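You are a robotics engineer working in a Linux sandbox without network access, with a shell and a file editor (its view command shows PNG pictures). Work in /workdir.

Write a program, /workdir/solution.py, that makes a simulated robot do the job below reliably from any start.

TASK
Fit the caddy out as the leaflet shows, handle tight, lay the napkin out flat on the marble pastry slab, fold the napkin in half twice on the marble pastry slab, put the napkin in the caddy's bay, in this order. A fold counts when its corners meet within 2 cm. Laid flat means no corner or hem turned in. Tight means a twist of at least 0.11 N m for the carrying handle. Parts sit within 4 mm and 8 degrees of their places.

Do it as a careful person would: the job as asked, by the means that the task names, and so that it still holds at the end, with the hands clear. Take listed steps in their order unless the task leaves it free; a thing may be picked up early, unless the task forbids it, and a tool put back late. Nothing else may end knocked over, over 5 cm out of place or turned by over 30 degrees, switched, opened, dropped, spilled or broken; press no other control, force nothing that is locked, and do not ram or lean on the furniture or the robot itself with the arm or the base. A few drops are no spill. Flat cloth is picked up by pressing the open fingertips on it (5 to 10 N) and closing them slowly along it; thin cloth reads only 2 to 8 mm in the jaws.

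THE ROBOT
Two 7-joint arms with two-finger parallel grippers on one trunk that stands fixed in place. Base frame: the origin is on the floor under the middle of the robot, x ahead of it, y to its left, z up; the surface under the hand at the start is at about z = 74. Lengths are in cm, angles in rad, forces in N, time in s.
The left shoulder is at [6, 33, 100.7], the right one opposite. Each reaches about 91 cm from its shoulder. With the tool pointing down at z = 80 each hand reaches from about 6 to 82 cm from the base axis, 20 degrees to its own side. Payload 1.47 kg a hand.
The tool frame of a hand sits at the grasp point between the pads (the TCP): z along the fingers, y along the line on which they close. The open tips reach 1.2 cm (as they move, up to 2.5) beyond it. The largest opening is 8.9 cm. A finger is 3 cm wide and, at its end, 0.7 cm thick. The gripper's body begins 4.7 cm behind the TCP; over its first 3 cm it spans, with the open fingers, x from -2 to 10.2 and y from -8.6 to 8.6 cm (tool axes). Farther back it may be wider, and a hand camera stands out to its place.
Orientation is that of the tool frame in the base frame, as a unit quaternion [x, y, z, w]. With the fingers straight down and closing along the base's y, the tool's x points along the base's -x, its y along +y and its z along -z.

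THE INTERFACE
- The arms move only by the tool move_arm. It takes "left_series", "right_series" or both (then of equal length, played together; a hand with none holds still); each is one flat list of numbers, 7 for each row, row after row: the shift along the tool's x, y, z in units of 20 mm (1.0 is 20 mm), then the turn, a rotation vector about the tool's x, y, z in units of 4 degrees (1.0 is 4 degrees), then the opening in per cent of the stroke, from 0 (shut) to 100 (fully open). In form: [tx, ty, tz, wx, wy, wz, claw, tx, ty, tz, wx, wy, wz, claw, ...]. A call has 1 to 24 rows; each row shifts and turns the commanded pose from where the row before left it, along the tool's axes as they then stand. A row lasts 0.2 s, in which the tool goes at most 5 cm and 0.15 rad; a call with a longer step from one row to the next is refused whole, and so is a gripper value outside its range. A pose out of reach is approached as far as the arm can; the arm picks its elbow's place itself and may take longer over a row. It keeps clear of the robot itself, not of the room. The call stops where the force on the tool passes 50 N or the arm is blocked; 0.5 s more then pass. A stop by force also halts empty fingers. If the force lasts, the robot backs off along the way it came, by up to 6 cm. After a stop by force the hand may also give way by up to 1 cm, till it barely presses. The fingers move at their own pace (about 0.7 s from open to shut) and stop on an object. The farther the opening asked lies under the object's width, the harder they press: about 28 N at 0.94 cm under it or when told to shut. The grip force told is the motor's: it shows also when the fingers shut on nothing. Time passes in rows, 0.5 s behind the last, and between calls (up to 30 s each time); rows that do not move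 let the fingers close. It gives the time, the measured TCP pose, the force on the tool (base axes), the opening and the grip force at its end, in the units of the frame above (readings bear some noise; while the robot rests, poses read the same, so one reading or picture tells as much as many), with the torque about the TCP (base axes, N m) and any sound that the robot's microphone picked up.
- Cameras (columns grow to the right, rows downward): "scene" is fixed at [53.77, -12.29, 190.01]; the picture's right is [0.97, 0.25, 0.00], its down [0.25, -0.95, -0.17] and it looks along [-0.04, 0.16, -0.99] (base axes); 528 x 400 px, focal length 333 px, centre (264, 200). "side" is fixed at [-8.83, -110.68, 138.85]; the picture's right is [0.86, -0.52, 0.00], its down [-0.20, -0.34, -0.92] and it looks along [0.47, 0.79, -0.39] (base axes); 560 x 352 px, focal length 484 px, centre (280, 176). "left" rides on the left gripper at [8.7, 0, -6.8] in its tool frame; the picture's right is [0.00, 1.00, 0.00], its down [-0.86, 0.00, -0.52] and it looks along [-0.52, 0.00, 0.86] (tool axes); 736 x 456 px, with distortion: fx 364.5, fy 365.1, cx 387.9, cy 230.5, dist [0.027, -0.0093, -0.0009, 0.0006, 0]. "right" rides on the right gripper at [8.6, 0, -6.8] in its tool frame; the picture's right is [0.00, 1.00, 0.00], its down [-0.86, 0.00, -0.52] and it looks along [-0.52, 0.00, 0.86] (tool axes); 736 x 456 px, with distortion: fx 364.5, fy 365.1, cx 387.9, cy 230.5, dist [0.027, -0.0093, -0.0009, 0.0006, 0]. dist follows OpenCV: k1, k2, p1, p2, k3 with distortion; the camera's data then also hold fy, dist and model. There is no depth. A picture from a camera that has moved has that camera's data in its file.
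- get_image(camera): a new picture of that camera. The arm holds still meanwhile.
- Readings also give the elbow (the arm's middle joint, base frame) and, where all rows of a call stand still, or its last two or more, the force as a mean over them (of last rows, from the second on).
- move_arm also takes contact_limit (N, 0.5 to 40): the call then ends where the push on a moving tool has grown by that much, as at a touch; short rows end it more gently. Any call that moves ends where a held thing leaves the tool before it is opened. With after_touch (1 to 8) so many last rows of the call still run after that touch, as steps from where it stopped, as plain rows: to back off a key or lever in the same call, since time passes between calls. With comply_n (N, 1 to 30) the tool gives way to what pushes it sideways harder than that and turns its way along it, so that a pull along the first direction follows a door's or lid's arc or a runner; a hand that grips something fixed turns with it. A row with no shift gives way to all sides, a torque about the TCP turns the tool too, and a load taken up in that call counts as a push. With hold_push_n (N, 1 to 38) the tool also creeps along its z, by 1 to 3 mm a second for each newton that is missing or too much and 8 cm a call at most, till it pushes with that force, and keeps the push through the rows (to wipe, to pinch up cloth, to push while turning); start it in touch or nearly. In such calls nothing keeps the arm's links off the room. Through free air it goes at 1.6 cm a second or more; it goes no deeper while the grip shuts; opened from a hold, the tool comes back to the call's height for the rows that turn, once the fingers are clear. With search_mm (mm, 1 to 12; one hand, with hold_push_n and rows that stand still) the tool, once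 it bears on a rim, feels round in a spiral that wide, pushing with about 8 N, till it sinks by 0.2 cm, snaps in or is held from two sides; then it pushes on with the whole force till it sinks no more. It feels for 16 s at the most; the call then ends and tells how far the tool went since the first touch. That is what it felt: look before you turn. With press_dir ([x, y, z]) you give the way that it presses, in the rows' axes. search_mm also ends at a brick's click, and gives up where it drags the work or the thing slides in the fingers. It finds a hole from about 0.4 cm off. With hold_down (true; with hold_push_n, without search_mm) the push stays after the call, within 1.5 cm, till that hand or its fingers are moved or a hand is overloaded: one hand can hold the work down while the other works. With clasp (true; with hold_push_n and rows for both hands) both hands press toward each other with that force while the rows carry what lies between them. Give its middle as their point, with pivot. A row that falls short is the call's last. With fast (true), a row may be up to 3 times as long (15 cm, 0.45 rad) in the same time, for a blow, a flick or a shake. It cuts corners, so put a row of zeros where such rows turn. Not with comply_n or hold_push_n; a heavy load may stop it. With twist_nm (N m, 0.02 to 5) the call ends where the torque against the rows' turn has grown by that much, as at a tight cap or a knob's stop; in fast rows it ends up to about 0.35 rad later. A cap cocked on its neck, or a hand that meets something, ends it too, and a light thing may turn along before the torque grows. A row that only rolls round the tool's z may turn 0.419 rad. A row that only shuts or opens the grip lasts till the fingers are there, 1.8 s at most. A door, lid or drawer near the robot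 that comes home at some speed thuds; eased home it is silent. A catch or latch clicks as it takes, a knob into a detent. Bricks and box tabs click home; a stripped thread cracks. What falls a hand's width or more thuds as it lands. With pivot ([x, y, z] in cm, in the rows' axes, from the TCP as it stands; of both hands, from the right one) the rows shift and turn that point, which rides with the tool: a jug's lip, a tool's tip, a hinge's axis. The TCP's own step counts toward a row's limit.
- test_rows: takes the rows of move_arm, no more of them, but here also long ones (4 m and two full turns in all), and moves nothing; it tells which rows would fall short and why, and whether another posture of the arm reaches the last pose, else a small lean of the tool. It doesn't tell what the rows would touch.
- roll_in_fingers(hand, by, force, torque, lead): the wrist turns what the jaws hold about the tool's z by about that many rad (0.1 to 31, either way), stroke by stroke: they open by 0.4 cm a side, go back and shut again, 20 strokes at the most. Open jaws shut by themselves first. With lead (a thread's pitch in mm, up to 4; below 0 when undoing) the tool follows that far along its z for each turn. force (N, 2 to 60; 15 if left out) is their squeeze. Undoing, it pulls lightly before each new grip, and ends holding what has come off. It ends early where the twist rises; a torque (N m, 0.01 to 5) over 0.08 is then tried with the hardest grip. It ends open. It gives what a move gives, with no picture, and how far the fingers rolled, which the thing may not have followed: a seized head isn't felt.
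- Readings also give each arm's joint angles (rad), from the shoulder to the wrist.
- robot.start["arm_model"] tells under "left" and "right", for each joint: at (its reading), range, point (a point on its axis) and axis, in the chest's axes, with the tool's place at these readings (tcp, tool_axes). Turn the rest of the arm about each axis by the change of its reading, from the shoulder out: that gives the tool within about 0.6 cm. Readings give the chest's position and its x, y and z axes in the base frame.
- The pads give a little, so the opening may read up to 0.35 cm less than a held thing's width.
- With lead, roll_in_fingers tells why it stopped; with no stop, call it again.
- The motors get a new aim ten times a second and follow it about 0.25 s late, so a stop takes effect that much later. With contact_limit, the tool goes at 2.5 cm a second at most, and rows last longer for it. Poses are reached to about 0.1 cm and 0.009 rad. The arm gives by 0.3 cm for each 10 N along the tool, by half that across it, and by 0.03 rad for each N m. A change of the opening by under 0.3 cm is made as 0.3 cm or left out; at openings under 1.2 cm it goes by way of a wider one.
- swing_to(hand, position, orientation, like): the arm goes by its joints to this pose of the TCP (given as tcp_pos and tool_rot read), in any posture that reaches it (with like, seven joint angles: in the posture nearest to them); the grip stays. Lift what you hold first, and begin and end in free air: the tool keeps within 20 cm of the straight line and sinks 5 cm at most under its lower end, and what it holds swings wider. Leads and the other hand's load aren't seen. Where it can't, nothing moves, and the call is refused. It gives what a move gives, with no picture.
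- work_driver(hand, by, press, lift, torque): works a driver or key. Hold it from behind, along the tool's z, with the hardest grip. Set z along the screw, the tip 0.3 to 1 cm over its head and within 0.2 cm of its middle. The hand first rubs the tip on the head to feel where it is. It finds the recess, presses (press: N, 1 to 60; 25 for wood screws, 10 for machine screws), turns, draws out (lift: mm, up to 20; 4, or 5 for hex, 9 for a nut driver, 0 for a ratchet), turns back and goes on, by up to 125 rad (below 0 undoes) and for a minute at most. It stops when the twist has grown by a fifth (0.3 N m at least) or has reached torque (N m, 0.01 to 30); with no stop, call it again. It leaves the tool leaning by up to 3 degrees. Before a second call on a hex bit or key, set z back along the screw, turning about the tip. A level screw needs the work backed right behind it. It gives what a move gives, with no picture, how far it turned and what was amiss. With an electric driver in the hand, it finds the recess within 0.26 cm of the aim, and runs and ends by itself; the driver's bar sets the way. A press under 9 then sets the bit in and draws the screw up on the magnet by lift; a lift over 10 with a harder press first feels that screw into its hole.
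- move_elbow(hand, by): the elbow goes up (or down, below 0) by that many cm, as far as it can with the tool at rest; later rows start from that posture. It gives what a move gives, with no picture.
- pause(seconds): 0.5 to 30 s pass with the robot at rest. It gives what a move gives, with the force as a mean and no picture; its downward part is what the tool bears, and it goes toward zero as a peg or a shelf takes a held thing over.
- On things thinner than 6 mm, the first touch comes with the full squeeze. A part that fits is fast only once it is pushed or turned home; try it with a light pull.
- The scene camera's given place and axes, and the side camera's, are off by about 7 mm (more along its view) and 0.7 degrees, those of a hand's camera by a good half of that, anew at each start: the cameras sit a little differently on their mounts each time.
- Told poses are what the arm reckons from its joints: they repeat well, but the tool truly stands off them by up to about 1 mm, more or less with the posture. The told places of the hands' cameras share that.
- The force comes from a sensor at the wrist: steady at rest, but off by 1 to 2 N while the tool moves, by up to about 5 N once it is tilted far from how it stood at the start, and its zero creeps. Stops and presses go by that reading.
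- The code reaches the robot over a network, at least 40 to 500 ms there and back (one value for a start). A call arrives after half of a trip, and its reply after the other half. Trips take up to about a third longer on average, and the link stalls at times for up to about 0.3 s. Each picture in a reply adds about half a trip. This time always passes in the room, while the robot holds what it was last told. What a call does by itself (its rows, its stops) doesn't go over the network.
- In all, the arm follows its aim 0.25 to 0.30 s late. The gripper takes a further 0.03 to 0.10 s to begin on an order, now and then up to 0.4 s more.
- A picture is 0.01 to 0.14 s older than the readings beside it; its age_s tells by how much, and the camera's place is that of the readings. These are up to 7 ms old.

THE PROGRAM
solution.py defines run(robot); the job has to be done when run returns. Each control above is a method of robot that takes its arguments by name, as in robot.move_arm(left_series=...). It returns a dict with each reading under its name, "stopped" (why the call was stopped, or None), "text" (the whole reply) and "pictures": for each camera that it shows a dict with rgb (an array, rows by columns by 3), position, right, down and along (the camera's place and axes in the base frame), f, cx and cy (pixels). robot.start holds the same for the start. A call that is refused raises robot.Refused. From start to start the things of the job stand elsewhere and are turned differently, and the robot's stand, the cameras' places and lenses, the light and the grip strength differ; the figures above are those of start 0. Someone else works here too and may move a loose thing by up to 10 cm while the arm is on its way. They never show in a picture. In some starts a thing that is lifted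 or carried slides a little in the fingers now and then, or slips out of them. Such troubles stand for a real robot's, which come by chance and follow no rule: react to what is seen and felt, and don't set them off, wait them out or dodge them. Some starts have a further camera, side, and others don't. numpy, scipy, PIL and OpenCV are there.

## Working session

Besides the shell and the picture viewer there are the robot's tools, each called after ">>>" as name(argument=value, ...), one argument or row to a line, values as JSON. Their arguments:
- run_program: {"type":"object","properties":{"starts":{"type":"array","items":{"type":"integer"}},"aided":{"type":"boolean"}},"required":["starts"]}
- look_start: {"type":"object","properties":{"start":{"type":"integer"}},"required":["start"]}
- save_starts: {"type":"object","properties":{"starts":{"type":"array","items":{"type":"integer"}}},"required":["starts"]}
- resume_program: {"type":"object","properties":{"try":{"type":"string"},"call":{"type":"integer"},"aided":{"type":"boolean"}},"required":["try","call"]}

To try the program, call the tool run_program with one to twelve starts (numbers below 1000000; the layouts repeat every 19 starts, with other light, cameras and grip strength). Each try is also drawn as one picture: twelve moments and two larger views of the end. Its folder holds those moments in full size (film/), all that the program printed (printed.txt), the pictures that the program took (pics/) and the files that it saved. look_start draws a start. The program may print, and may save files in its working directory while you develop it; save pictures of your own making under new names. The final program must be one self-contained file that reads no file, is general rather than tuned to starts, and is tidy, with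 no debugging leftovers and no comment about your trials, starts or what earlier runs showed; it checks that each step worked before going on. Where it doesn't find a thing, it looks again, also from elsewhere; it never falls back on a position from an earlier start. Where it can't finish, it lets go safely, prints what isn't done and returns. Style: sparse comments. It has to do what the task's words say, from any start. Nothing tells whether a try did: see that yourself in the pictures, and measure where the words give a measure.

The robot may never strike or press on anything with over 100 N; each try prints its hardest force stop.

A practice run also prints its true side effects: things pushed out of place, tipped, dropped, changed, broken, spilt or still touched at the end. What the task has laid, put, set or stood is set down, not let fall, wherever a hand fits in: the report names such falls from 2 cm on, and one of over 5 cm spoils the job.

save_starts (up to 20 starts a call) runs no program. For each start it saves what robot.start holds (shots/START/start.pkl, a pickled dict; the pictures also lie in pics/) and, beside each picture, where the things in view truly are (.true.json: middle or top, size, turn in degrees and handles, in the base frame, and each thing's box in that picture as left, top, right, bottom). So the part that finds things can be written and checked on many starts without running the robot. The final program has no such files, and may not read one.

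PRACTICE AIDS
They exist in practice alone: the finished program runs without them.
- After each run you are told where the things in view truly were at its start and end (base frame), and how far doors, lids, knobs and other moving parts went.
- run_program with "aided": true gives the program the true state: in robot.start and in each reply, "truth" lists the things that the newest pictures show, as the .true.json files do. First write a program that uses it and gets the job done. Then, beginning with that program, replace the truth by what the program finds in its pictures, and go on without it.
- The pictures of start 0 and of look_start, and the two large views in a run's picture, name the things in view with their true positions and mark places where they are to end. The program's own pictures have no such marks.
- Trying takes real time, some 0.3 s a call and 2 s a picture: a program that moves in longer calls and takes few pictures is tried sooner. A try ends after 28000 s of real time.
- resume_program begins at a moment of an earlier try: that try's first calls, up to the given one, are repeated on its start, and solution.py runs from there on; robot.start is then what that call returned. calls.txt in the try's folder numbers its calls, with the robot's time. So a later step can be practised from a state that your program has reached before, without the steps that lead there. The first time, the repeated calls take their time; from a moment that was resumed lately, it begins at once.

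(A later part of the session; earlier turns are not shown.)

```bash
cd /workdir && wc -l src/*.py && cat f.sh c.sh build.sh && cat src/cloth_do.py
```

```text
   788 src/cloth_do.py
   439 src/cloth_do_044.py
   531 src/cloth_do_056.py
   578 src/cloth_do_058.py
   634 src/cloth_do_060.py
   701 src/cloth_do_061.py
   744 src/cloth_do_062.py
   257 src/cloth_see.py
   209 src/cloth_see_061.py
   437 src/core.py
   437 src/core_062.py
    34 src/dbg.py
    31 src/dbgc.py
    17 src/e1.py
    32 src/exp1.py
    28 src/exp10.py
    38 src/exp11.py
    38 src/exp12.py
    32 src/exp13.py
    61 src/exp14.py
    16 src/exp2.py
    13 src/exp3.py
    47 src/exp4.py
     9 src/exp5.py
    21 src/exp6.py
    19 src/exp7.py
    34 src/exp8.py
    18 src/exp9.py
    17 src/main.py
   354 src/old_cloth_do.py
   461 src/parts_do.py
   434 src/parts_do_062.py
   236 src/parts_see.py
    14 src/res.py
   200 src/room.py
   187 src/room_062.py
   166 src/survey.py
    83 src/xl.py
   162 src/xlib.py
  8557 total
./build.sh core survey room parts_see parts_do cloth_see cloth_do main dbg dbgc exp14
./build.sh core survey room parts_see parts_do cloth_see cloth_do dbg dbgc exp7 exp13
#!/bin/bash
cd /workdir; : > solution.py
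for f in "$@"; do cat src/$f.py >> solution.py; printf '\n\n' >> solution.py; done
python3 - <<'P'
s=open('/workdir/solution.py').read().rstrip()+'\n'
open('/workdir/solution.py','w').write(s); compile(s,'solution.py','exec')
P
# ---------------------------------------------------------------- handling the napkin

LOOSE = 25.0
INSET = 2.2
RIDGE_LEANS = np.linspace(-0.36, 0.36, 7)
PINNING = -0.02
JUT, GAP, FACE = 2.35, 0.5, 1.2
BITE = 3.4
WIDEST = 28.5
ONE_LAYER = 0.145


class Hold:
    """A way to set fingers down across an edge of the napkin, of one hand or of two that stand `span` apart.

    The inner finger stands `bite` inside the edge when the jaws are `width` open; pinned, it stays there as they move.
    The frame lies between the shut fingertips, with x outward. The cloth is drawn along x (sense 1) or against it
    (sense -1, which turns it over). A tilt lowers the outer finger. A chord is stretched once it hangs.
    """

    def __init__(self, kind, edge, out, bite=BITE, width=4.0, pinned=True, tilt=0.022, span=0.0, sense=1, tilts=()):
        self.kind, self.depth = kind, bite - (not pinned) * width / 2
        self.frame = Rect(edge - self.depth * out, bearing(out))
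        self.points = np.array([(0, span / 2), (0, -span / 2)] if span else [(0, 0)], float)
        self.width, self.pinned, self.span, self.sense = width, pinned, span, sense
        self.tilts, self.by_faces = dict(enumerate((tilt, *tilts))), bool(tilts)
        self.stretch = max(WIDEST / span, 1) if kind == "chord" else 1
        self.tag = bite, width, pinned, tilt

    def spreading(self, outline, needs):
        """Notes the outline that the lay should give, and the pairs of places that the next step will need."""
        self.outline = np.multiply(outline, (self.sense, 1.0))
        self.needs = [np.multiply(pairs, (self.sense, 1.0)) for pairs in needs]
        self.hang = abs(self.outline[:, 0]).max()
        return self

    def like(self, other):
        return (self.kind == other.kind and norm(self.frame.centre - other.frame.centre) < 4
                and abs(wrap(self.frame.angle - other.frame.angle)) < 0.4)


def sheet(front, aside=0.0):
    return Rect((front - SIDE / 2, aside), 0, (SIDE, SIDE)).corners()


def whole(hold, front):
    """A hold that leaves the whole napkin open, with its leading hem at `front`."""
    a, b, c, d = Rect((front - SIDE / 2, 0), 0, [SIDE - 7] * 2).corners()
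    return hold.spreading(sheet(front), [[(a, b), (c, d)], [(b, c), (d, a)]])


def by_tip(place, out, sense):
    depth = 4.2
    end = depth - SIDE * math.sqrt(2)
    return Hold("tip", place, out, depth + 2.3, 4.6, False, 0.004, sense=sense).spreading(
        [(depth, 0), (end + 17, 16), (end, 0), (end + 17, -16)],
        [[[(end + 3, 0), (end + 13, 10 * side)] for side in (-1, 1)]])


def by_chord(first, second, centre, sense):
    middle, out = (first + second) / 2, across(unit(first - second))
    out *= math.copysign(1, out @ (middle - centre))
    return whole(Hold("chord", middle + 2.3 * out, out, 4.6, 4.6, False, 0.004, norm(first - second), sense), 2.8)


def by_hem(hem, sense, inset=INSET, **pinch):
    span = min(hem.length, SIDE) - 2 * inset
    hold = Hold("hem" if hem.length > SIDE - 3.5 else "part", hem.ends.mean(0), -hem.inward, span=span, sense=sense, **pinch)
    front = hold.depth - 0.4
    if hold.kind == "hem":
        return whole(hold, front)
    side = 1 if hem.corner[1] > hem.corner[0] else -1
    near = side * (span / 2 + inset)
    return hold.spreading(sheet(front, near - side * SIDE / 2), [[[(front - INSET, near), (front - SIDE + INSET, near)]]])


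def by_faces(kind, brink, edge, length, sense, tilts):
    """A hold on the part of the folded napkin that juts out over the brink, `length` from the given edge."""
    end = edge.ends.mean(0) + length * edge.inward
    return Hold(kind, end, edge.inward, brink.local(end)[0] - GAP, 5.5, -math.cos(FACE), FACE, sense=sense, tilts=tilts)


def facing(cloth, way):
    """The edge from which the cloth stretches in that way."""
    return max(cloth.edges, key=lambda edge: edge.inward @ way)


def by_stroke(place, out, bite, beyond, span=0.0):
    return [(-short, Hold("stroke", place, out, bite, min(bite + beyond, 8.4) - short, tilt=PINNING, span=span))
            for short in (0, 1, 2)]


def ways_to_spread(cloth):
    """Holds that may open the napkin further, each with its worth."""
    tips = cloth.tips()[:5]
    for sense in (1, -1):
        for hem in cloth.hems:
            if hem.length > 13:
                worth = 23 + 5 * sum(hem.corner) if hem.length > SIDE - 3.5 else 0.55 * hem.length + 2 + 3 * sum(hem.corner)
                yield worth, by_hem(hem, sense)
        for likeness, place, out in tips:
            yield 5 * likeness + 0.3 * (norm(place - cloth.centre) - 20), by_tip(place, out, sense)
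        for pair in itertools.combinations(tips, 2):
            first, second = (place - 3.8 * out for _, place, out in pair)
            if 12 < norm(first - second) < 38:
                worth = 9 + 5 * (pair[0][0] + pair[1][0]) - 5 * ramp(norm(first - second), 24, 30)
                yield worth, by_chord(first, second, cloth.centre, sense)


def ways_to_turn(cloth, flip):
    """Holds that lay the nearly open napkin anew, by a hem with few dents."""
    dents = np.array([depth for depth, _, _ in cloth.dents] * 2)
    for index, edge in enumerate(cloth.edges):
        gaps = np.linalg.norm(cloth.outline[:, None] - np.linspace(*edge.ends, 7)[1:-1], axis=-1).min(0)
        flaws = 0.75 * dents[3 * index:3 * index + 4].sum() + 2 * gaps.max() + 2.5 * max(SIDE - edge.length - 0.5, 0)
        for sense in (1, -1):
            yield 26 + 5 * sense * (-1 if flip else 1) - flaws, by_hem(edge, sense)


def widened(station, by):
    first, second = (position for position, _ in station.values())
    return {hand: (position + side * by / 2 * unit(second - first), axes)
            for side, (hand, (position, axes)) in zip((-1, 1), station.items())}


class Napkin:
    """Lays the napkin out, folds it twice and stows it; a look after each move tells how far it has come.

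    A path is a list of (frame of the hold, height of the fingertips, key); the hands' leans are chosen at whole keys.
    """

    def __init__(self, rig, room, slab, fitter):
        self.rig, self.room, self.slab, self.fitter = rig, room, slab, fitter
        self.table = Rect(slab.centre + (4, 4), slab.angle, slab.size + 8)
        self.centre, self.spines = slab.centre + (10, 0), []
        self.idle, self.widest, self.dented, self.held = 0, 0.0, np.inf, np.zeros(2)
        self.chance, self.eases, self.barred = np.random.default_rng(int(1000 * rig.table)), {}, []
        self.under, self.doubt, self.checked, self.undone = [], 0.0, False, 0
        self.turned, self.worst, self.hangings = False, 0.0, 0

    @property
    def caddy(self):
        return self.fitter.caddy

    @property
    def bay(self):
        return Rect(self.caddy.world(BAY_CENTRE), self.caddy.angle, BAY)

    def floor(self, xy):
        return self.rig.table + (CADDY_TOP - BAY_DEPTH) * (self.caddy.margin(xy) > 0)

    def look(self):
        rig, slab = self.rig, self.slab
        height = 42 if self.spines else 52
        for spot in (self.centre, slab.centre, self.bay.centre, slab.centre + (20, 0), slab.centre + (20, 30)):
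            hand, other = HANDS[::1 if spot[1] > 8 else -1]
            self.room.park(other)
            views, aim, cloth = [], spot, None
            while len(views) < 3 and (cloth is None or len(cloth.cut)):
                out = ray(rig.outward(hand, aim))
                views.append(self.room.view(hand, aim + 4 * out, height, -4 * out))
                try:
                    cloth = Cloth(views, spot, self.floor(spot) + 0.2 + 0.25 * len(self.spines), slab)
                except Failed:
                    break
                spot = self.centre = cloth.centre
                aim = (spot + cloth.cut.mean(0)) / 2 if len(cloth.cut) else spot
            if hand == "left":
                self.room.park(hand)
            if cloth:
                for hand in HANDS:
                    self.room.straighten(hand)
                return cloth
        raise Failed("the napkin was not found")

    # -------- planning

    def grips(self, hold, hands, frame, z):
        """Fingertips, heading and wrist angle of each hand when the hold stands at `frame`."""
        grips = {}
        for hand, (point, side) in hands.items():
            before, tips = hold.frame.world(point), at(frame.world(point), z)
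            start, spin = hold.frame.angle + side, wrap(frame.angle - hold.frame.angle)
            outward = self.rig.outward(hand, before)
            wrist = wrap(start - outward) + spin - wrap(self.rig.outward(hand, tips) - outward)
            grips[hand] = tips, start + spin, wrist
        return grips

    def posture(self, hold, hands, frame, z, key=0):
        """The room left and the hands' axes. On the table the fingers lean only along the edge."""
        height = z - self.floor(frame.centre)
        down, out = height < 0.1, ray(frame.angle)

        def leans(hand, tips, heading):
            away, ways = ray(self.rig.outward(hand, tips)), np.outer(RIDGE_LEANS, ray(heading))
            if hold.by_faces and (down or hold.kind == "fold"):
                ways = np.zeros((1, 2))
            elif not down:
                ways = np.concatenate([ways, np.outer(np.linspace(0.1, 0.2 + 0.07 * min(height, 15), 6), away)])
            # Under load the arm sags so that the finger nearer to its shoulder bears more.
            ways = ways - (hold.tilts.get(key, 0) + down * 0.007 * out @ away) * out
            return np.stack([np.linalg.norm(ways, axis=1), np.arctan2(ways[:, 1], ways[:, 0])], 1)

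        frame = Rect(frame.centre + down * hold.pinned * hold.width / 2 * out, frame.angle)
        return self.room.postures(self.grips(hold, hands, frame, z), leans, finger_shape(hold.width if down else 1.5),
                                  5.0 if height < 5 else 0.5)

    def shares(self, hold):
        """The ways to share out a hold among the hands as (room left, hands), best first."""
        ways = [dict(zip(hands, zip(hold.points, sides))) for hands in itertools.permutations(HANDS[::-1], len(hold.points))
                for sides in itertools.product((np.pi / 2, -np.pi / 2), repeat=len(hands))]
        ways = [(self.posture(hold, hands, hold.frame, self.floor(hold.frame.centre))[0], hands) for hands in ways]
        return sorted(ways, key=lambda way: -way[0])

    def ease(self, first, second):
        """How well the hands can take hold at two places."""
        key = frozenset(map(tuple, np.round([first, second])))
        if key not in self.eases:
            hold = Hold("", (first + second) / 2, across(unit(first - second)), 2, 4, False, 0, span=norm(first - second))
            self.eases[key] = self.shares(hold)[0][0] - 2.5 * unit(first - second)[0] ** 2
        return self.eases[key]

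    def goals(self, hold):
        """Frames at which a hold may end so that the napkin lies well, each with its merit."""
        exact, drawn = hold.kind in ("hem", "slide"), hold.kind not in ("slide", "turn")
        area, least, ample = (self.slab, 2.5, 3.0) if exact else (self.table, 0.0, 3.5)
        middle, back = hold.outline.mean(0), np.array([-hold.sense * drawn, 0])
        rim = np.concatenate(np.linspace(hold.outline, np.roll(hold.outline, 1, 0), 4, False))
        passed = np.concatenate([rim, rim + 2.5 * back])
        places = self.slab.centre + lattice(*[np.arange(-14.5, 14.6, 1.0)] * 2)
        for angle in self.slab.angle + np.radians(np.arange(0, 360, 90 if exact else 15)):
            turned, spin = Rect((0, 0), angle), abs(wrap(angle - hold.frame.angle))
            if spin > (0.8 if hold.kind == "slide" else 1.9):
                continue
            centres = places - turned.world(middle)
            swept = at(centres[:, None] + turned.world(passed), self.rig.table)
            room = np.min([area.margin(centres[:, None] + turned.world(hold.outline)).min(1) - least,
                           self.table.margin(centres[:, None] + turned.world(hold.points * hold.stretch + (hold.hang + 5) * back)).min(1) - 3.5,
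                           self.room.distance(swept).min(1) - 0.1, -self.caddy.margin(swept).max(1) - 1.5], 0)
            merit = (np.sqrt(np.clip(room, 0, ample)) - 0.2 * spin
                     - 0.1 * np.linalg.norm(places - self.rig.shoulder["left"][:2], axis=1))
            merit[room < 0] = -np.inf
            for _ in range(10 if exact else 4):
                best = np.argmax(merit)
                if merit[best] > -np.inf:
                    goal = Rect(centres[best], angle)
                    ease = max(min(self.ease(*goal.world(pair)) for pair in pairs) for pairs in hold.needs)
                    yield 6 + merit[best] + max(ease, -5), goal
                merit[np.linalg.norm(places - places[best], axis=1) < (1.8 if exact else 3.0)] = -np.inf

    def lays(self, hold):
        """Paths that hang the napkin up and draw it out on the slab."""
        return [(merit, self.drawn_out(hold, goal)) for merit, goal in self.goals(hold)]

    def hung_up(self, hold, frame, height):
        """The path that takes the hold to a height over the table at `frame`."""
        source = self.floor(hold.frame.centre)
        over = source > self.rig.table
        shift, spin = frame.centre - hold.frame.centre, wrap(frame.angle - hold.frame.angle)
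        return [(Rect(hold.frame.centre + ramp(t, 0.4 * over, 1) * shift, hold.frame.angle + ramp(t, 0.33, 1) * spin),
                 source + (self.rig.table + height + 4 * over - source) * ramp(t, 0, 0.6 - 0.2 * over), t)
                for t in np.linspace(0, 1, 11)[1:]]

    def along(self, goal, points):
        """A path from (distance ahead of the goal, height, key)."""
< truncated lines 316-578 >
...   self.barred.append(hold)

    def finish(self, hold, frame):
        """Lets go at the end of a path, and strokes out the edge that was held."""
        way = hold.sense * ray(frame.angle)
        self.centre = frame.centre - {"half": 4, "fold": 5, "stow": 5, "tip": 20}.get(hold.kind, 14) * way
        carried = [hold.frame.axes @ spine * (hold.sense, 1) @ frame.axes for spine in self.spines]
        self.spines = {"half": [-way], "fold": self.spines + [-way], "stow": carried}.get(hold.kind, [])
        self.held, self.checked = way * (hold.kind == "hem"), False
        self.hangings = (self.hangings + 1) * (hold.kind == "stow")
        self.barred.clear()
        self.let_go(way)
        self.released(hold, frame)
        if hold.kind in ("hem", "half"):
            self.smooth(frame.centre + hold.depth * way, way, 7.8, 0.3, hold.span)

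    def attempt(self, options, paths, action):
        """Does the best of the options; tells whether there was one."""
        t = time.process_time()
        plan = self.choose(options, paths)[1:]
        log_plan(self, plan, options, t)
        if plan:
            try:
                action(*plan)
            except Halted as halt:
                log(self.rig, 'HALT', halt)
                self.barred.append(plan[0])
                self.put_down()
        return bool(plan)

    # -------- the steps

    def bring_round(self, cloth, options):
        """Turns the napkin on the table if the hands can hardly get at its best pair of places; tells whether it did."""
        def paths(hold):
            for merit, goal in self.goals(hold):
                path = self.sliding(hold, goal)
                swept = at([frame.world(hold.outline) for frame, _, _ in path], self.rig.table)
                if (max(self.ease(*goal.world(pair)) for pair, in hold.needs) > ease + 1
                        and self.room.distance(swept).min() > 0 and self.caddy.margin(swept).max() < -0.5):
                    yield merit, path

        top = max((worth for worth, _ in options), default=0)
        pairs = [hold.frame.world(hold.points) for worth, hold in options if hold.span and hold.sense > 0 and worth > top - 2]
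        ease = max((self.ease(*pair) for pair in pairs), default=AMPLE)
        hull = cv2.approxPolyDP(cv2.convexHull(cloth.outline.astype(np.float32)), 0.7, True)[:, 0]
        holds = [Hold("turn", cloth.centre, ray(angle), 3.5, 7.0, False, 0) for angle in (0.8, 2.4)]
        return ease < 1 and self.attempt(
            [(0, hold.spreading(hold.frame.local(hull), [[hold.frame.local(pair)] for pair in pairs])) for hold in holds
             if cloth.covers(hold.frame.world([(-4.5, 0), (4.5, 0)])).all()], paths, self.slide)

    def spread(self, cloth, options=None):
        turned, self.turned = self.turned, False
        if options is None:
            bounds = np.prod(cv2.minAreaRect(cloth.outline.astype(np.float32))[1])
            stuck = 0.88 * bounds < cloth.area < 0.6 * SIDE ** 2 and self.idle % 2 == 1 or self.idle % 4 == 3
            options = [option for option in ways_to_spread(cloth) if turned or not stuck or option[1].kind == "tip"]
            if not turned and self.bring_round(cloth, options):
                return
        options = [(worth + (not turned) * min(self.idle, 4) * self.chance.normal(), hold) for worth, hold in options]
        if not self.attempt(options, self.lays, self.carry):
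            outs = [ray(angle) for angle in np.arange(0, 2 * np.pi, 0.7)]
            options = [(0, by_tip(cloth.outline[np.argmax(cloth.outline @ out)], out, 1)) for out in outs]
            if not self.attempt(options, self.lays, self.carry):
                self.barred.clear()
                self.shake_off()

    def shake_off(self):
        """Frees the hands of any cloth that has caught on them, over the slab."""
        rig = self.rig
        for hand in HANDS:
            self.room.park(OTHER[hand])
            spot = self.slab.world((0, 12 if hand == "left" else 0))
            heading = rig.outward(hand, spot)
            self.room.reach(hand, rig.in_reach(hand, at(spot, rig.table + 30), tool(heading)), 0)
            rig.go(hand, *[(*rig.in_reach(hand, at(spot, rig.table + height), tool(heading + spin, lean)), 0)
                           for height, spin, lean in ((12, 0, 0.8), (12, 1.5, 0), (12, -1.5, 0), (30, 0, 0))])

    def smooth(self, place, out, bite, beyond, span=0.0):
        """Strokes the cloth out toward a place on its edge, or toward two; tells whether there was room for it."""
        def still(hold):
            return [(0, [(hold.frame, self.floor(hold.frame.centre), 0)])]

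        return (self.attempt(by_stroke(place, out, bite, beyond, span), still, self.stroke)
                or bool(span) and any([self.smooth(place + side * span * across(out), out, bite, beyond) for side in (-0.5, 0.5)]))

    def sliding(self, hold, goal):
        way, spin = goal.centre - hold.frame.centre, wrap(goal.angle - hold.frame.angle)
        return [(Rect(hold.frame.centre + t * way, hold.frame.angle + t * spin), self.floor(goal.centre), t)
                for t in np.linspace(0, 1, math.ceil(max(norm(way) / 0.8, abs(spin) / 0.04)) + 2)[1:]]

    def shift(self, cloth):
        """Slides the open napkin to a better place on the slab, if there is one."""
        def paths(hold):
            return [(merit, path) for merit, goal in self.goals(hold) if len(path := self.sliding(hold, goal)) > 3]

        return self.attempt([(0, whole(Hold("slide", cloth.shape.centre, -edge.inward, 3.5, 7.0, False, 0), SIDE / 2))
                             for edge in edges_of(cloth.shape)[:2]], paths, self.slide)

    def from_brink(self, cloth, length, holds, paths):
        """Slides the folded napkin until it juts out over the brink; when it does, carries it off by its faces."""
        brink = self.room.brink
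        edge = facing(cloth, ray(brink.angle))
        way = unit(sum(np.sign(side.way @ edge.inward) * side.way for side in cloth.edges if abs(side.way @ edge.inward) > 0.7))
        edge = Hem(*(edge.ends.mean(0) + np.outer((1, -1), HALF / 2 * across(way))))
        end = edge.ends.mean(0) + length * edge.inward
        jut, along = brink.local(end)
        log(self.rig, 'jut', jut, edge.inward @ brink.axes[1])
        if abs(jut - JUT) < 0.45 and abs(edge.inward @ brink.axes[1]) < 0.04:
            if self.attempt(holds(edge), lambda hold: paths(hold, edge), self.carry):
                return True
            places = [along + 4, along - 4]
        else:
            places = np.clip(along + np.array([0, 4, -4, 8, -8]), 11 - SLAB[0] / 2, SLAB[0] / 2 - 11)
        for place in places:
            there = Hem(*brink.world([(JUT - length, place + HALF / 2), (JUT - length, place - HALF / 2)]))
            if abs(place) < SLAB[0] / 2 - 10 and self.choose(holds(there), lambda hold: paths(hold, there))[1:]:
                goal = Rect(brink.world((JUT - 6, place)), brink.angle + np.pi / 2)
                hold = Hold("slide", end - 6 * edge.inward, across(edge.inward), 2.0, 4.0, False, 0)
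                return self.attempt([(0, hold)], lambda hold: [(0, self.sliding(hold, goal))], self.slide)
        return False

    def lay_out(self, cloth):
        """One move toward the napkin lying flat on the slab; when it does, the first fold."""
        depths = [depth for depth, _, _ in cloth.dents]
        if cloth.area < 0.83 * SIDE ** 2 or max(depths) > 6:
            return self.spread(cloth)
        self.turned = False
        dents = sorted((dent for dent in cloth.dents if dent[0] > (1.0 if self.idle < 7 else 1.6)), key=lambda dent: -dent[0])
        dented, before = sum(depth for depth, _, _ in dents), self.dented
        astray = self.slab.margin(cloth.corners).min() < 0.2
        if dents and dented < min(before - 1.0, 7 + 5 * self.held.any() + 20 * bool(self.idle)) and not (astray and len(dents) > 1):
            self.dented = dented
            if any([self.smooth(place, out, max(4.8, depth + 1.5), depth) for depth, place, out in dents[:3]]):
                return
        if dents or astray or not self.fold(cloth):
            flip = bool(dents) and before < np.inf
            options = [(worth + min(self.idle, 3) * self.chance.normal(), hold) for worth, hold in ways_to_turn(cloth, flip)]
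            self.attempt(options, self.lays, self.carry) or self.shift(cloth) or self.spread(cloth)

    def fold(self, cloth):
        return self.attempt([(-2 * edge.inward @ self.held, Hold("half", edge.ends.mean(0), -edge.inward, span=edge.length - 2 * INSET))
                             for edge in cloth.edges], self.halvings, self.carry)

    def fold_again(self, cloth):
        def holds(edge):
            return [(0, by_faces("fold", self.room.brink, edge, SIDE, -1, (0.35, 0, -0.25, -0.6)))]

        index = min(self.open_corners(cloth), key=lambda index: self.room.brink.local(cloth.corners[index])[0])
        self.under, self.doubt = [cloth.top_corner(index)[0], cloth.dents[3 * index][1]], 0.0
        return self.from_brink(cloth, SIDE, holds, lambda hold, edge: self.arc(hold, edge, 0.8))

    def stow(self, cloth):
        """Lays the packet in the bay; anew on the slab while its corners are uneven, since hanging evens them."""
        def holds(edge):
            return [(4 * tilt, by_faces("stow", self.room.brink, edge, HALF, sense, (0.55, 0, 0, 0, sense * tilt / 2, sense * tilt)))
                    for tilt in (0.5, 0.25, 0, -0.2) for sense in (1, -1)]

        def anew(hold, edge):
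            brink = self.room.brink
            return self.trailing(hold, brink.world((-3.5 - HALF / 2, brink.local(hold.frame.centre)[1])), [brink.angle])

        def into_bay(hold, edge):
            return self.trailing(hold, self.bay.centre, self.bay.angle + np.array([0, np.pi]))

        self.under = []
        if self.hangings < 2 and self.worst > 0.5 + 0.7 * self.hangings and self.from_brink(cloth, HALF, holds, anew):
            return True
        if self.juts(cloth):
            self.room.park("right")
            self.fitter.find_caddy()
        return self.from_brink(cloth, HALF, holds, into_bay)

    def tuck_in(self, cloth):
        """Slides the packet to the middle of the bay."""
        holds = [Hold("slide", cloth.shape.centre, edge.inward, 2.0, 4.0, False, 0) for edge in cloth.edges[:2]]
        spin = wrap(4 * (self.bay.angle - cloth.shape.angle)) / 4
        return self.attempt([(0, hold) for hold in holds],
                            lambda hold: [(0, self.sliding(hold, Rect(self.bay.centre, hold.frame.angle + spin)))], self.slide)

    def unfold(self, cloth):
        """Opens a fold that came out badly, if it can by the top layer's hem."""
        options = None
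        if len(self.spines) == 1:
            edge = facing(cloth, self.spines[0])
            tops = sorted((cloth.top_corner(index) for index in self.open_corners(cloth)), key=lambda top: top[0] @ edge.way)
            hem = Hem(*(end + (np.clip((top - end) @ edge.inward, 0, 4) + 2.5 * (match < 0.75)) * edge.inward
                        for end, (top, match) in zip(edge.ends, tops)))
            options = [(30 + 3 * sense, by_hem(hem, sense, 4.5, bite=6.2, pinned=False, tilt=0)) for sense in (1, -1)]
        self.spines, self.undone = [], self.undone + 1
        self.spread(cloth, options)

    def juts(self, cloth):
        return self.room.brink.local(cloth.outline)[:, 0].max() > 0

    def misfit(self, cloth):
        """How far the outline is from that of a napkin folded as often as this one was."""
        long = [len(self.spines) == 1 and abs(edge.way @ self.spines[0]) < 0.7 for edge in cloth.edges]
        gaps = abs(np.array([edge.length for edge in cloth.edges]) - np.where(long, SIDE, HALF))
        return max(gaps.max(), max(dent[0] for dent in cloth.dents[::3]) - 0.3) - 2.5 * self.juts(cloth)

    def open_corners(self, cloth):
        """The corners of the outline at which the napkin's own corners lie."""
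        return np.argsort(cloth.corners @ sum(self.spines))[:3 - len(self.spines)]

    def gap(self, cloth, index):
        """How far apart the layers' corners lie there, from the top one, the outline and what was seen beneath."""
        top, match = cloth.top_corner(index)
        corners = [top, cloth.dents[3 * index][1]] + [point for point in self.under if norm(point - top) < 9]
        gap = max(norm(a - b) for a, b in itertools.combinations(corners, 2)) + 6 * max(0.85 - match, 0) + self.doubt
        self.seen_gap(cloth, index, gap, corners, match)
        return gap

    def mend(self, cloth):
        """Strokes out or undoes a fold whose corners do not meet; tells whether it had to."""
        gaps = {} if self.checked or self.juts(cloth) else {index: self.gap(cloth, index) for index in self.open_corners(cloth)}
        fair, limit = MEETING[len(self.spines) - 1 + bool(self.hangings)]
        worst, before = max(gaps.values(), default=0), self.dented
        self.dented, self.worst = min(worst, before), worst or self.worst
        if fair < worst < min(before - 0.3, 4) and any([self.smooth(*cloth.dents[3 * index][1:], 6.0, -0.2)
                                                        for index, gap in gaps.items() if gap > fair]):
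            return True
        self.checked = worst < limit + 0.1 * self.undone
        if not self.checked:
            self.unfold(cloth)
        return not self.spines

    def advance(self, cloth):
        """Makes the next move; tells whether the napkin lies folded in the bay instead."""
        on_caddy = self.caddy.margin(cloth.outline).max() > 0
        while self.spines and (self.misfit(cloth) > 4 or on_caddy and (len(self.spines) == 1 or self.bay.margin(cloth.centre) < 3)):
            self.spines.pop()
        progress = cloth.area + 2 * SIDE ** 2 * len(self.spines)
        if not self.turned:
            self.idle = 0 if progress > self.widest + 30 or progress < self.widest - 400 else self.idle + 1
            self.widest = max(self.widest, progress) if self.idle else progress
        log(self.rig, 'STAGE', len(self.spines), self.idle, self.spines and self.misfit(cloth))
        if not self.spines:
            self.lay_out(cloth)
        elif self.idle > 12 or self.misfit(cloth) > 2.5:
            self.unfold(cloth)
        elif on_caddy and self.bay.margin(cloth.corners).min() < -0.5:
            self.tuck_in(cloth) or self.unfold(cloth)
        elif not self.mend(cloth):
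            if on_caddy:
                return True
            (self.fold_again if len(self.spines) == 1 else self.stow)(cloth) or self.unfold(cloth)
        return False

    def do(self):
        for _ in range(MOVES):
            try:
                if self.advance(self.look()):
                    return
            except Halted:
                self.put_down()
        raise Failed("the napkin is not " + ("laid flat and folded", "folded a second time", "in the bay")[len(self.spines)])


MOVES, HALF = 70, 16.3
MEETING = (1.4, 2.1), (1.9, 2.4), (1.5, 1.8)
```

```bash
cd /workdir && sed -n 312,582p src/cloth_do.py
```

```text
            end = centre - 16 * way
            flight = [(Rect(start + t * (end - start), hold.frame.angle + t * spin), self.rig.table + cruise, 2 + t)
                      for t in np.linspace(0, 1, 9)]
            lowest = np.array([at(frame.world([(0, -8), (0, 0), (0, 8)]), z - 16) for frame, z, _ in flight])
            descent = [(Rect(centre + (ahead + 1.6 - hold.depth) * way, angle), floor + height, key) for ahead, height, key in
                       ((-16, 17, 4), (-13, 15.2, 4.3), (-8, 13.5, 4.6), (-3, 11.3, 5), (2, 7.6, 5.5), (6.5, 2.5, 6))]
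            if self.room.distance(lowest).min() > 2.0:
                yield -0.1 * (cruise - 23) - 0.3 * abs(spin), lift + flight + descent

    def route(self, hold, hands, path, least):
        """The room left on a path, and the hands' poses along it from the pinch on."""
        path = [(hold.frame, self.floor(hold.frame.centre), 0)] + path
        postures = []
        for frame, z, key in [point for point in path if abs(point[2] - round(point[2])) < 1e-6][::-1]:
            postures.insert(0, self.posture(hold, hands, frame, z, round(key)))
            if postures[0][0] <= least:
                return least, None
        stations, score = [{} for _ in path], min(posture[0] for posture in postures)
        for hand in hands:
            swings = np.array([split(posture[1][hand])[0] for posture in postures])
            for station, (frame, z, key) in zip(stations, path):
                tips, heading, _ = self.grips(hold, hands, frame, z)[hand]
                axes = turn([np.interp(key, range(len(swings)), column) for column in swings.T]) @ tool(heading)
                station[hand] = tips - TIP * axes[:, 2], axes
        wide = [widened(station, WIDEST - hold.span) for station, point in zip(stations, path) if hold.stretch > 1 <= point[2]]
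        for hand in hands:
            positions, axes = (np.array(column) for column in zip(*[station[hand] for station in stations + wide]))
            score = min(score, self.room.margins(hand, positions, axes, finger_shape(0)).min() + 0.5)
        return score, stations

    def leaving(self, station, way, ahead, up, grip):
        return {hand: (*self.rig.in_reach(hand, position + at(ahead * way, up), axes), grip)
                for hand, (position, axes, *_) in station.items()}

    def doable(self, stations, way):
        rig = self.rig
        order = sorted(HANDS[::-1], key=lambda hand: hand in stations[0])
        before = [{hand: rig.in_reach(hand, stations[0][hand][0] + 9 * UP, stations[0][hand][1])
                   if hand in stations[0] else rig.parked(hand)} for hand in order]
        after = [self.leaving(stations[-1], way, 3, 4, None), {"left": rig.parked("left")}]
        return rig.possible(before + stations + after)

    def choose(self, options, paths):
        """The best of the (worth, hold) options that can be done, as (merit, hold, path, stations)."""
        best = (-np.inf,)
        for worth, hold in sorted(options, key=lambda option: -option[0]):
            if worth + 3 * AMPLE + 2 < best[0] or any(hold.like(other) for other in self.barred):
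                continue
            shares, refusals = self.shares(hold), 0
            ways = sorted(paths(hold) if shares[0][0] > 0 else [], key=lambda option: -option[0])
            for (merit, path), (bound, hands) in itertools.product(ways, shares):
                least = max((best[0] + 0.1 - worth - merit) / 2, 0)
                score, stations = self.route(hold, hands, path, least) if bound > least and refusals < 5 else (least, None)
                if score > least and self.doable(stations, hold.sense * ray(path[-1][0].angle)):
                    best = worth + merit + 2 * score, hold, path, stations
                elif score > least:
                    refusals += 1
        return best

    # -------- moving

    def opened(self, hold, station, width):
        """The poses and grips that set the fingertips on the surface, `width` apart."""
        poses = {}
        for hand, (position, axes) in station.items():
            tips = position + TIP * axes[:, 2] + at(hold.pinned * width / 2 * ray(hold.frame.angle), FINGER * abs(axes[2, 0]))
            poses[hand] = tips - tip_length(width) * axes[:, 2], axes, percent(width)
        return poses

    def approach(self, goals):
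        """Takes two hands that are nearly there together, else one after the other."""
        rig = self.rig
        if len(goals) == 2 and all(norm(rig.pose(hand)[0] - position) < 15 and norm(rig.pose(hand)[1] - axes) < 0.8
                                   for hand, (position, axes, _) in goals.items()):
            return rig.move([goals])
        for hand in HANDS:
            if hand not in goals or hand == "left" and len(goals) == 2:
                self.room.park(hand)
        for hand in sorted(goals, reverse=True):
            self.room.reach(hand, goals[hand][:2], goals[hand][2])

    def press(self, stations, force):
        """Sets the fingertips down at the first station, and takes them through the others while they press."""
        rig, first = self.rig, stations[0]
        with suppress(Slipped):
            rig.move([{hand: (position + 0.3 * UP, axes) for hand, (position, axes, _) in first.items()}], 1.0, contact_limit=4)
        for part in ([first] * 5, stations + stations[-1:] * 2):
            with suppress(Slipped):
                rig.play({hand: rig.rows([station[hand] for station in part]) for hand in first}, hold_push_n=force)

    def rub(self, stations, force):
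        self.approach({hand: (position + 3 * UP, axes, grip) for hand, (position, axes, grip) in stations[0].items()})
        self.press(stations, force)

    def grasp(self, hold, station):
        """Feels for the table's side with the lower finger, and shuts the fingers on the cloth's faces."""
        rig, (hand,), out = self.rig, station, at(ray(hold.frame.angle), 0)
        position, axes, grip = self.opened(hold, station, hold.width)[hand]
        self.approach({hand: (position + 6 * out, axes, grip)})
        rig.go(hand, (position + 0.5 * out,), step=1.5)
        touched = rig.go(hand, (position - (GAP + 0.8) * out,), step=0.2, contact_limit=3)
        side = (rig.pose(hand)[0] - position) @ out + GAP
        log(rig, 'side', touched, side, rig.force(hand))
        self.room.brink = Rect(self.room.brink.world((side, 0)), self.room.brink.angle)
        if abs(side) > 0.6:
            rig.go(hand, (position + 6 * out,), step=1.5)
            raise Halted("the table's side is elsewhere")
        poses = [self.opened(hold, station, width)[hand] for width in np.linspace(hold.width, 0, 8)]
        self.glide([{hand: (position + (side - 0.25 * ramp(i, 7, 2)) * out, axes, grip)}
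                    for i, (position, axes, grip) in enumerate(poses[:1] + poses + poses[-1:] * 2)], 2)

    def lift_off(self, hands):
        self.glide([{hand: (self.rig.pose(hand)[0] + 4 * UP,) for hand in hands}], 2)

    def stroke(self, hold, path, stations):
        """Pins the cloth with one finger while the other sweeps outward over it."""
        self.rub([self.opened(hold, stations[0], width) for width in np.linspace(0, hold.width, int(hold.width / 0.5))], 5)
        self.lift_off(stations[0])

    def slide(self, hold, path, stations):
        self.rub([self.opened(hold, station, hold.width) for station in stations], 4)
        self.lift_off(stations[0])
        self.centre, self.turned = path[-1][0].centre, hold.kind == "turn"
        self.barred.clear()

    def holding(self, hold, hands):
        log(self.rig, 'widths', [self.rig.width(h) for h in hands])
        return all(self.rig.width(hand) > ONE_LAYER for hand in hands)

    def glide(self, stations, step):
        """Moves on through the stations, also after a slip or where an arm falls a little short."""
        while stations:
            try:
                return self.rig.move(stations, step)
            except (Slipped, Short) as stop:
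                gaps = [max(norm(pose[0] - self.rig.pose(hand)[0]) for hand, pose in station.items()) for station in stations]
                if isinstance(stop, Short) and min(gaps) > 7:
                    raise
                stations = stations[int(np.argmin(gaps)) + isinstance(stop, Short):]

    def let_go(self, way):
        """Opens the fingers a little above the surface and draws them off, so that the edge falls flat."""
        rig = self.rig
        station = {hand: rig.pose(hand) for hand in HANDS if rig.grip[hand] < 5}
        station = {hand: (at(position, max(position[2], self.floor(position) - TIP * axes[2, 2] + 1.6 * (rig.width(hand) > 0.06))), axes)
                   for hand, (position, axes) in station.items()}
        if station:
            self.glide([station], 2)
            with suppress(Slipped):
                rig.move([{hand: (None, None, LOOSE) for hand in station} | {"rows": 3}])
            self.glide([self.leaving(station, way, 3, 4, LOOSE)], 2)

    def put_down(self):
        """Lowers what is still held until the fingers bear, and lets go."""
        rig = self.rig
        for hand in HANDS:
            position = rig.pose(hand)[0]
            if rig.grip[hand] < 5 and rig.width(hand) > 0.06:
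                with suppress(Halted):
                    rig.go(hand, (at(position, self.floor(position) + TIP + 3),), step=0.5, contact_limit=4)
        with suppress(Halted):
            self.let_go(np.zeros(2))

    def tauten(self, hold, stations):
        """Draws the hands apart until the cloth between them is taut; gives the stations for that span."""
        rig, taut = self.rig, False
        with suppress(Slipped):
            taut = rig.move([widened(stations[0], WIDEST - hold.span)], 1.0, contact_limit=2.5)
        gained = sum(norm(rig.pose(hand)[0] - position) for hand, (position, _) in stations[0].items())
        log(rig, 'TAUT', taut, hold.span, hold.span + gained, [rig.force(hand) for hand in HANDS], [rig.width(hand) for hand in HANDS])
        return [widened(station, gained - 0.8 * taut) for station in stations]

    def aim(self, hold, frame, stations):
        """Moves the end of a fold's path onto the hem that has come to lie on the slab.

        Sideways it goes only half of the way, since the lower layer is drawn along.
        """
        seam = Rect(frame.world((hold.depth, 0)), frame.angle)
        hem, flaw = trailing_hem([self.rig.look(hand) for hand in HANDS], seam, self.rig.table + 0.1, self.slab)
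        self.under, self.doubt = hem.ends, 3 * np.clip(flaw - 0.9, 0, 1)
        log(self.rig, 'SEAM', seam.local(hem.ends), flaw); self.seen_hem(seam)
        angle = np.clip(wrap(bearing(-hem.inward) - seam.angle), -0.12, 0.12)
        found = Rect(seam.world(np.clip(seam.local(hem.ends.mean(0)) * (1, 0.5), -4, 4)), seam.angle + angle)
        return (Rect(found.world(seam.local(frame.centre)), found.angle),
                [{hand: (at(found.world(seam.local(position)), position[2]), turn(angle * UP) @ axes)
                  for hand, (position, axes) in station.items()} for station in stations])

    def carry(self, hold, path, stations):
        """Pinches the cloth up and takes it along the path."""
        def upto(key):
            return next(i for i, point in enumerate(path, 1) if point[2] > key - 0.01)

        if hold.by_faces:
            self.grasp(hold, stations[0])
        else:
            self.rub([self.opened(hold, stations[0], width) for width in np.linspace(hold.width, 0, int(hold.width / 0.4))], 7)
        hands, step, self.dented = list(stations[0]), 3.0 if hold.by_faces else 4.5, np.inf
        trial, hung, frame = 3 + (hold.kind == "stow"), upto(4 if hold.kind == "stow" else 1), path[-1][0]
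        if self.holding(hold, hands):
            self.glide(stations[1:trial], step)
            if self.holding(hold, hands):
                self.glide(stations[trial:hung + 1], step)
                rest = stations[hung + 1:] if hold.stretch == 1 else self.tauten(hold, stations[hung:])
                if hold.kind != "fold":
                    self.rig.call("pause", seconds=1.0)
                step = {"stow": 2.0, "half": 2.5}.get(hold.kind, step)
                if hold.kind == "half":
                    self.glide(stations[hung + 1:upto(3) + 1], step)
                    frame, rest = self.aim(hold, frame, stations[upto(3):])
                self.glide(rest, step)
                self.holding(hold, hands)
                return self.finish(hold, frame)
            self.glide([{hand: (position + 2.5 * UP, axes) for hand, (position, axes) in station.items()}
                        for station in stations[trial - 2::-1]], step)
        self.let_go(np.zeros(2))
        if hold.kind in ("tip", "chord", "part"):
            self.barred.append(hold)

    def finish(self, hold, frame):
        """Lets go at the end of a path, and strokes out the edge that was held."""
        way = hold.sense * ray(frame.angle)
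        self.centre = frame.centre - {"half": 4, "fold": 5, "stow": 5, "tip": 20}.get(hold.kind, 14) * way
        carried = [hold.frame.axes @ spine * (hold.sense, 1) @ frame.axes for spine in self.spines]
        self.spines = {"half": [-way], "fold": self.spines + [-way], "stow": carried}.get(hold.kind, [])
        self.held, self.checked = way * (hold.kind == "hem"), False
        self.hangings = (self.hangings + 1) * (hold.kind == "stow")
        self.barred.clear()
        self.let_go(way)
        self.released(hold, frame)
        if hold.kind in ("hem", "half"):
            self.smooth(frame.centre + hold.depth * way, way, 7.8, 0.3, hold.span)

    def attempt(self, options, paths, action):
        """Does the best of the options; tells whether there was one."""
        t = time.process_time()
        plan = self.choose(options, paths)[1:]
        log_plan(self, plan, options, t)
        if plan:
            try:
                action(*plan)
            except Halted as halt:
                log(self.rig, 'HALT', halt)
                self.barred.append(plan[0])
                self.put_down()
        return bool(plan)

    # -------- the steps

    def bring_round(self, cloth, options):
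        """Turns the napkin on the table if the hands can hardly get at its best pair of places; tells whether it did."""
        def paths(hold):
            for merit, goal in self.goals(hold):
                path = self.sliding(hold, goal)
                swept = at([frame.world(hold.outline) for frame, _, _ in path], self.rig.table)
                if (max(self.ease(*goal.world(pair)) for pair, in hold.needs) > ease + 1
                        and self.room.distance(swept).min() > 0 and self.caddy.margin(swept).max() < -0.5):
                    yield merit, path

        top = max((worth for worth, _ in options), default=0)
        pairs = [hold.frame.world(hold.points) for worth, hold in options if hold.span and hold.sense > 0 and worth > top - 2]
        ease = max((self.ease(*pair) for pair in pairs), default=AMPLE)
        hull = cv2.approxPolyDP(cv2.convexHull(cloth.outline.astype(np.float32)), 0.7, True)[:, 0]
        holds = [Hold("turn", cloth.centre, ray(angle), 3.5, 7.0, False, 0) for angle in (0.8, 2.4)]
        return ease < 1 and self.attempt(
            [(0, hold.spreading(hold.frame.local(hull), [[hold.frame.local(pair)] for pair in pairs])) for hold in holds
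             if cloth.covers(hold.frame.world([(-4.5, 0), (4.5, 0)])).all()], paths, self.slide)

    def spread(self, cloth, options=None):
        turned, self.turned = self.turned, False
        if options is None:
            bounds = np.prod(cv2.minAreaRect(cloth.outline.astype(np.float32))[1])
```

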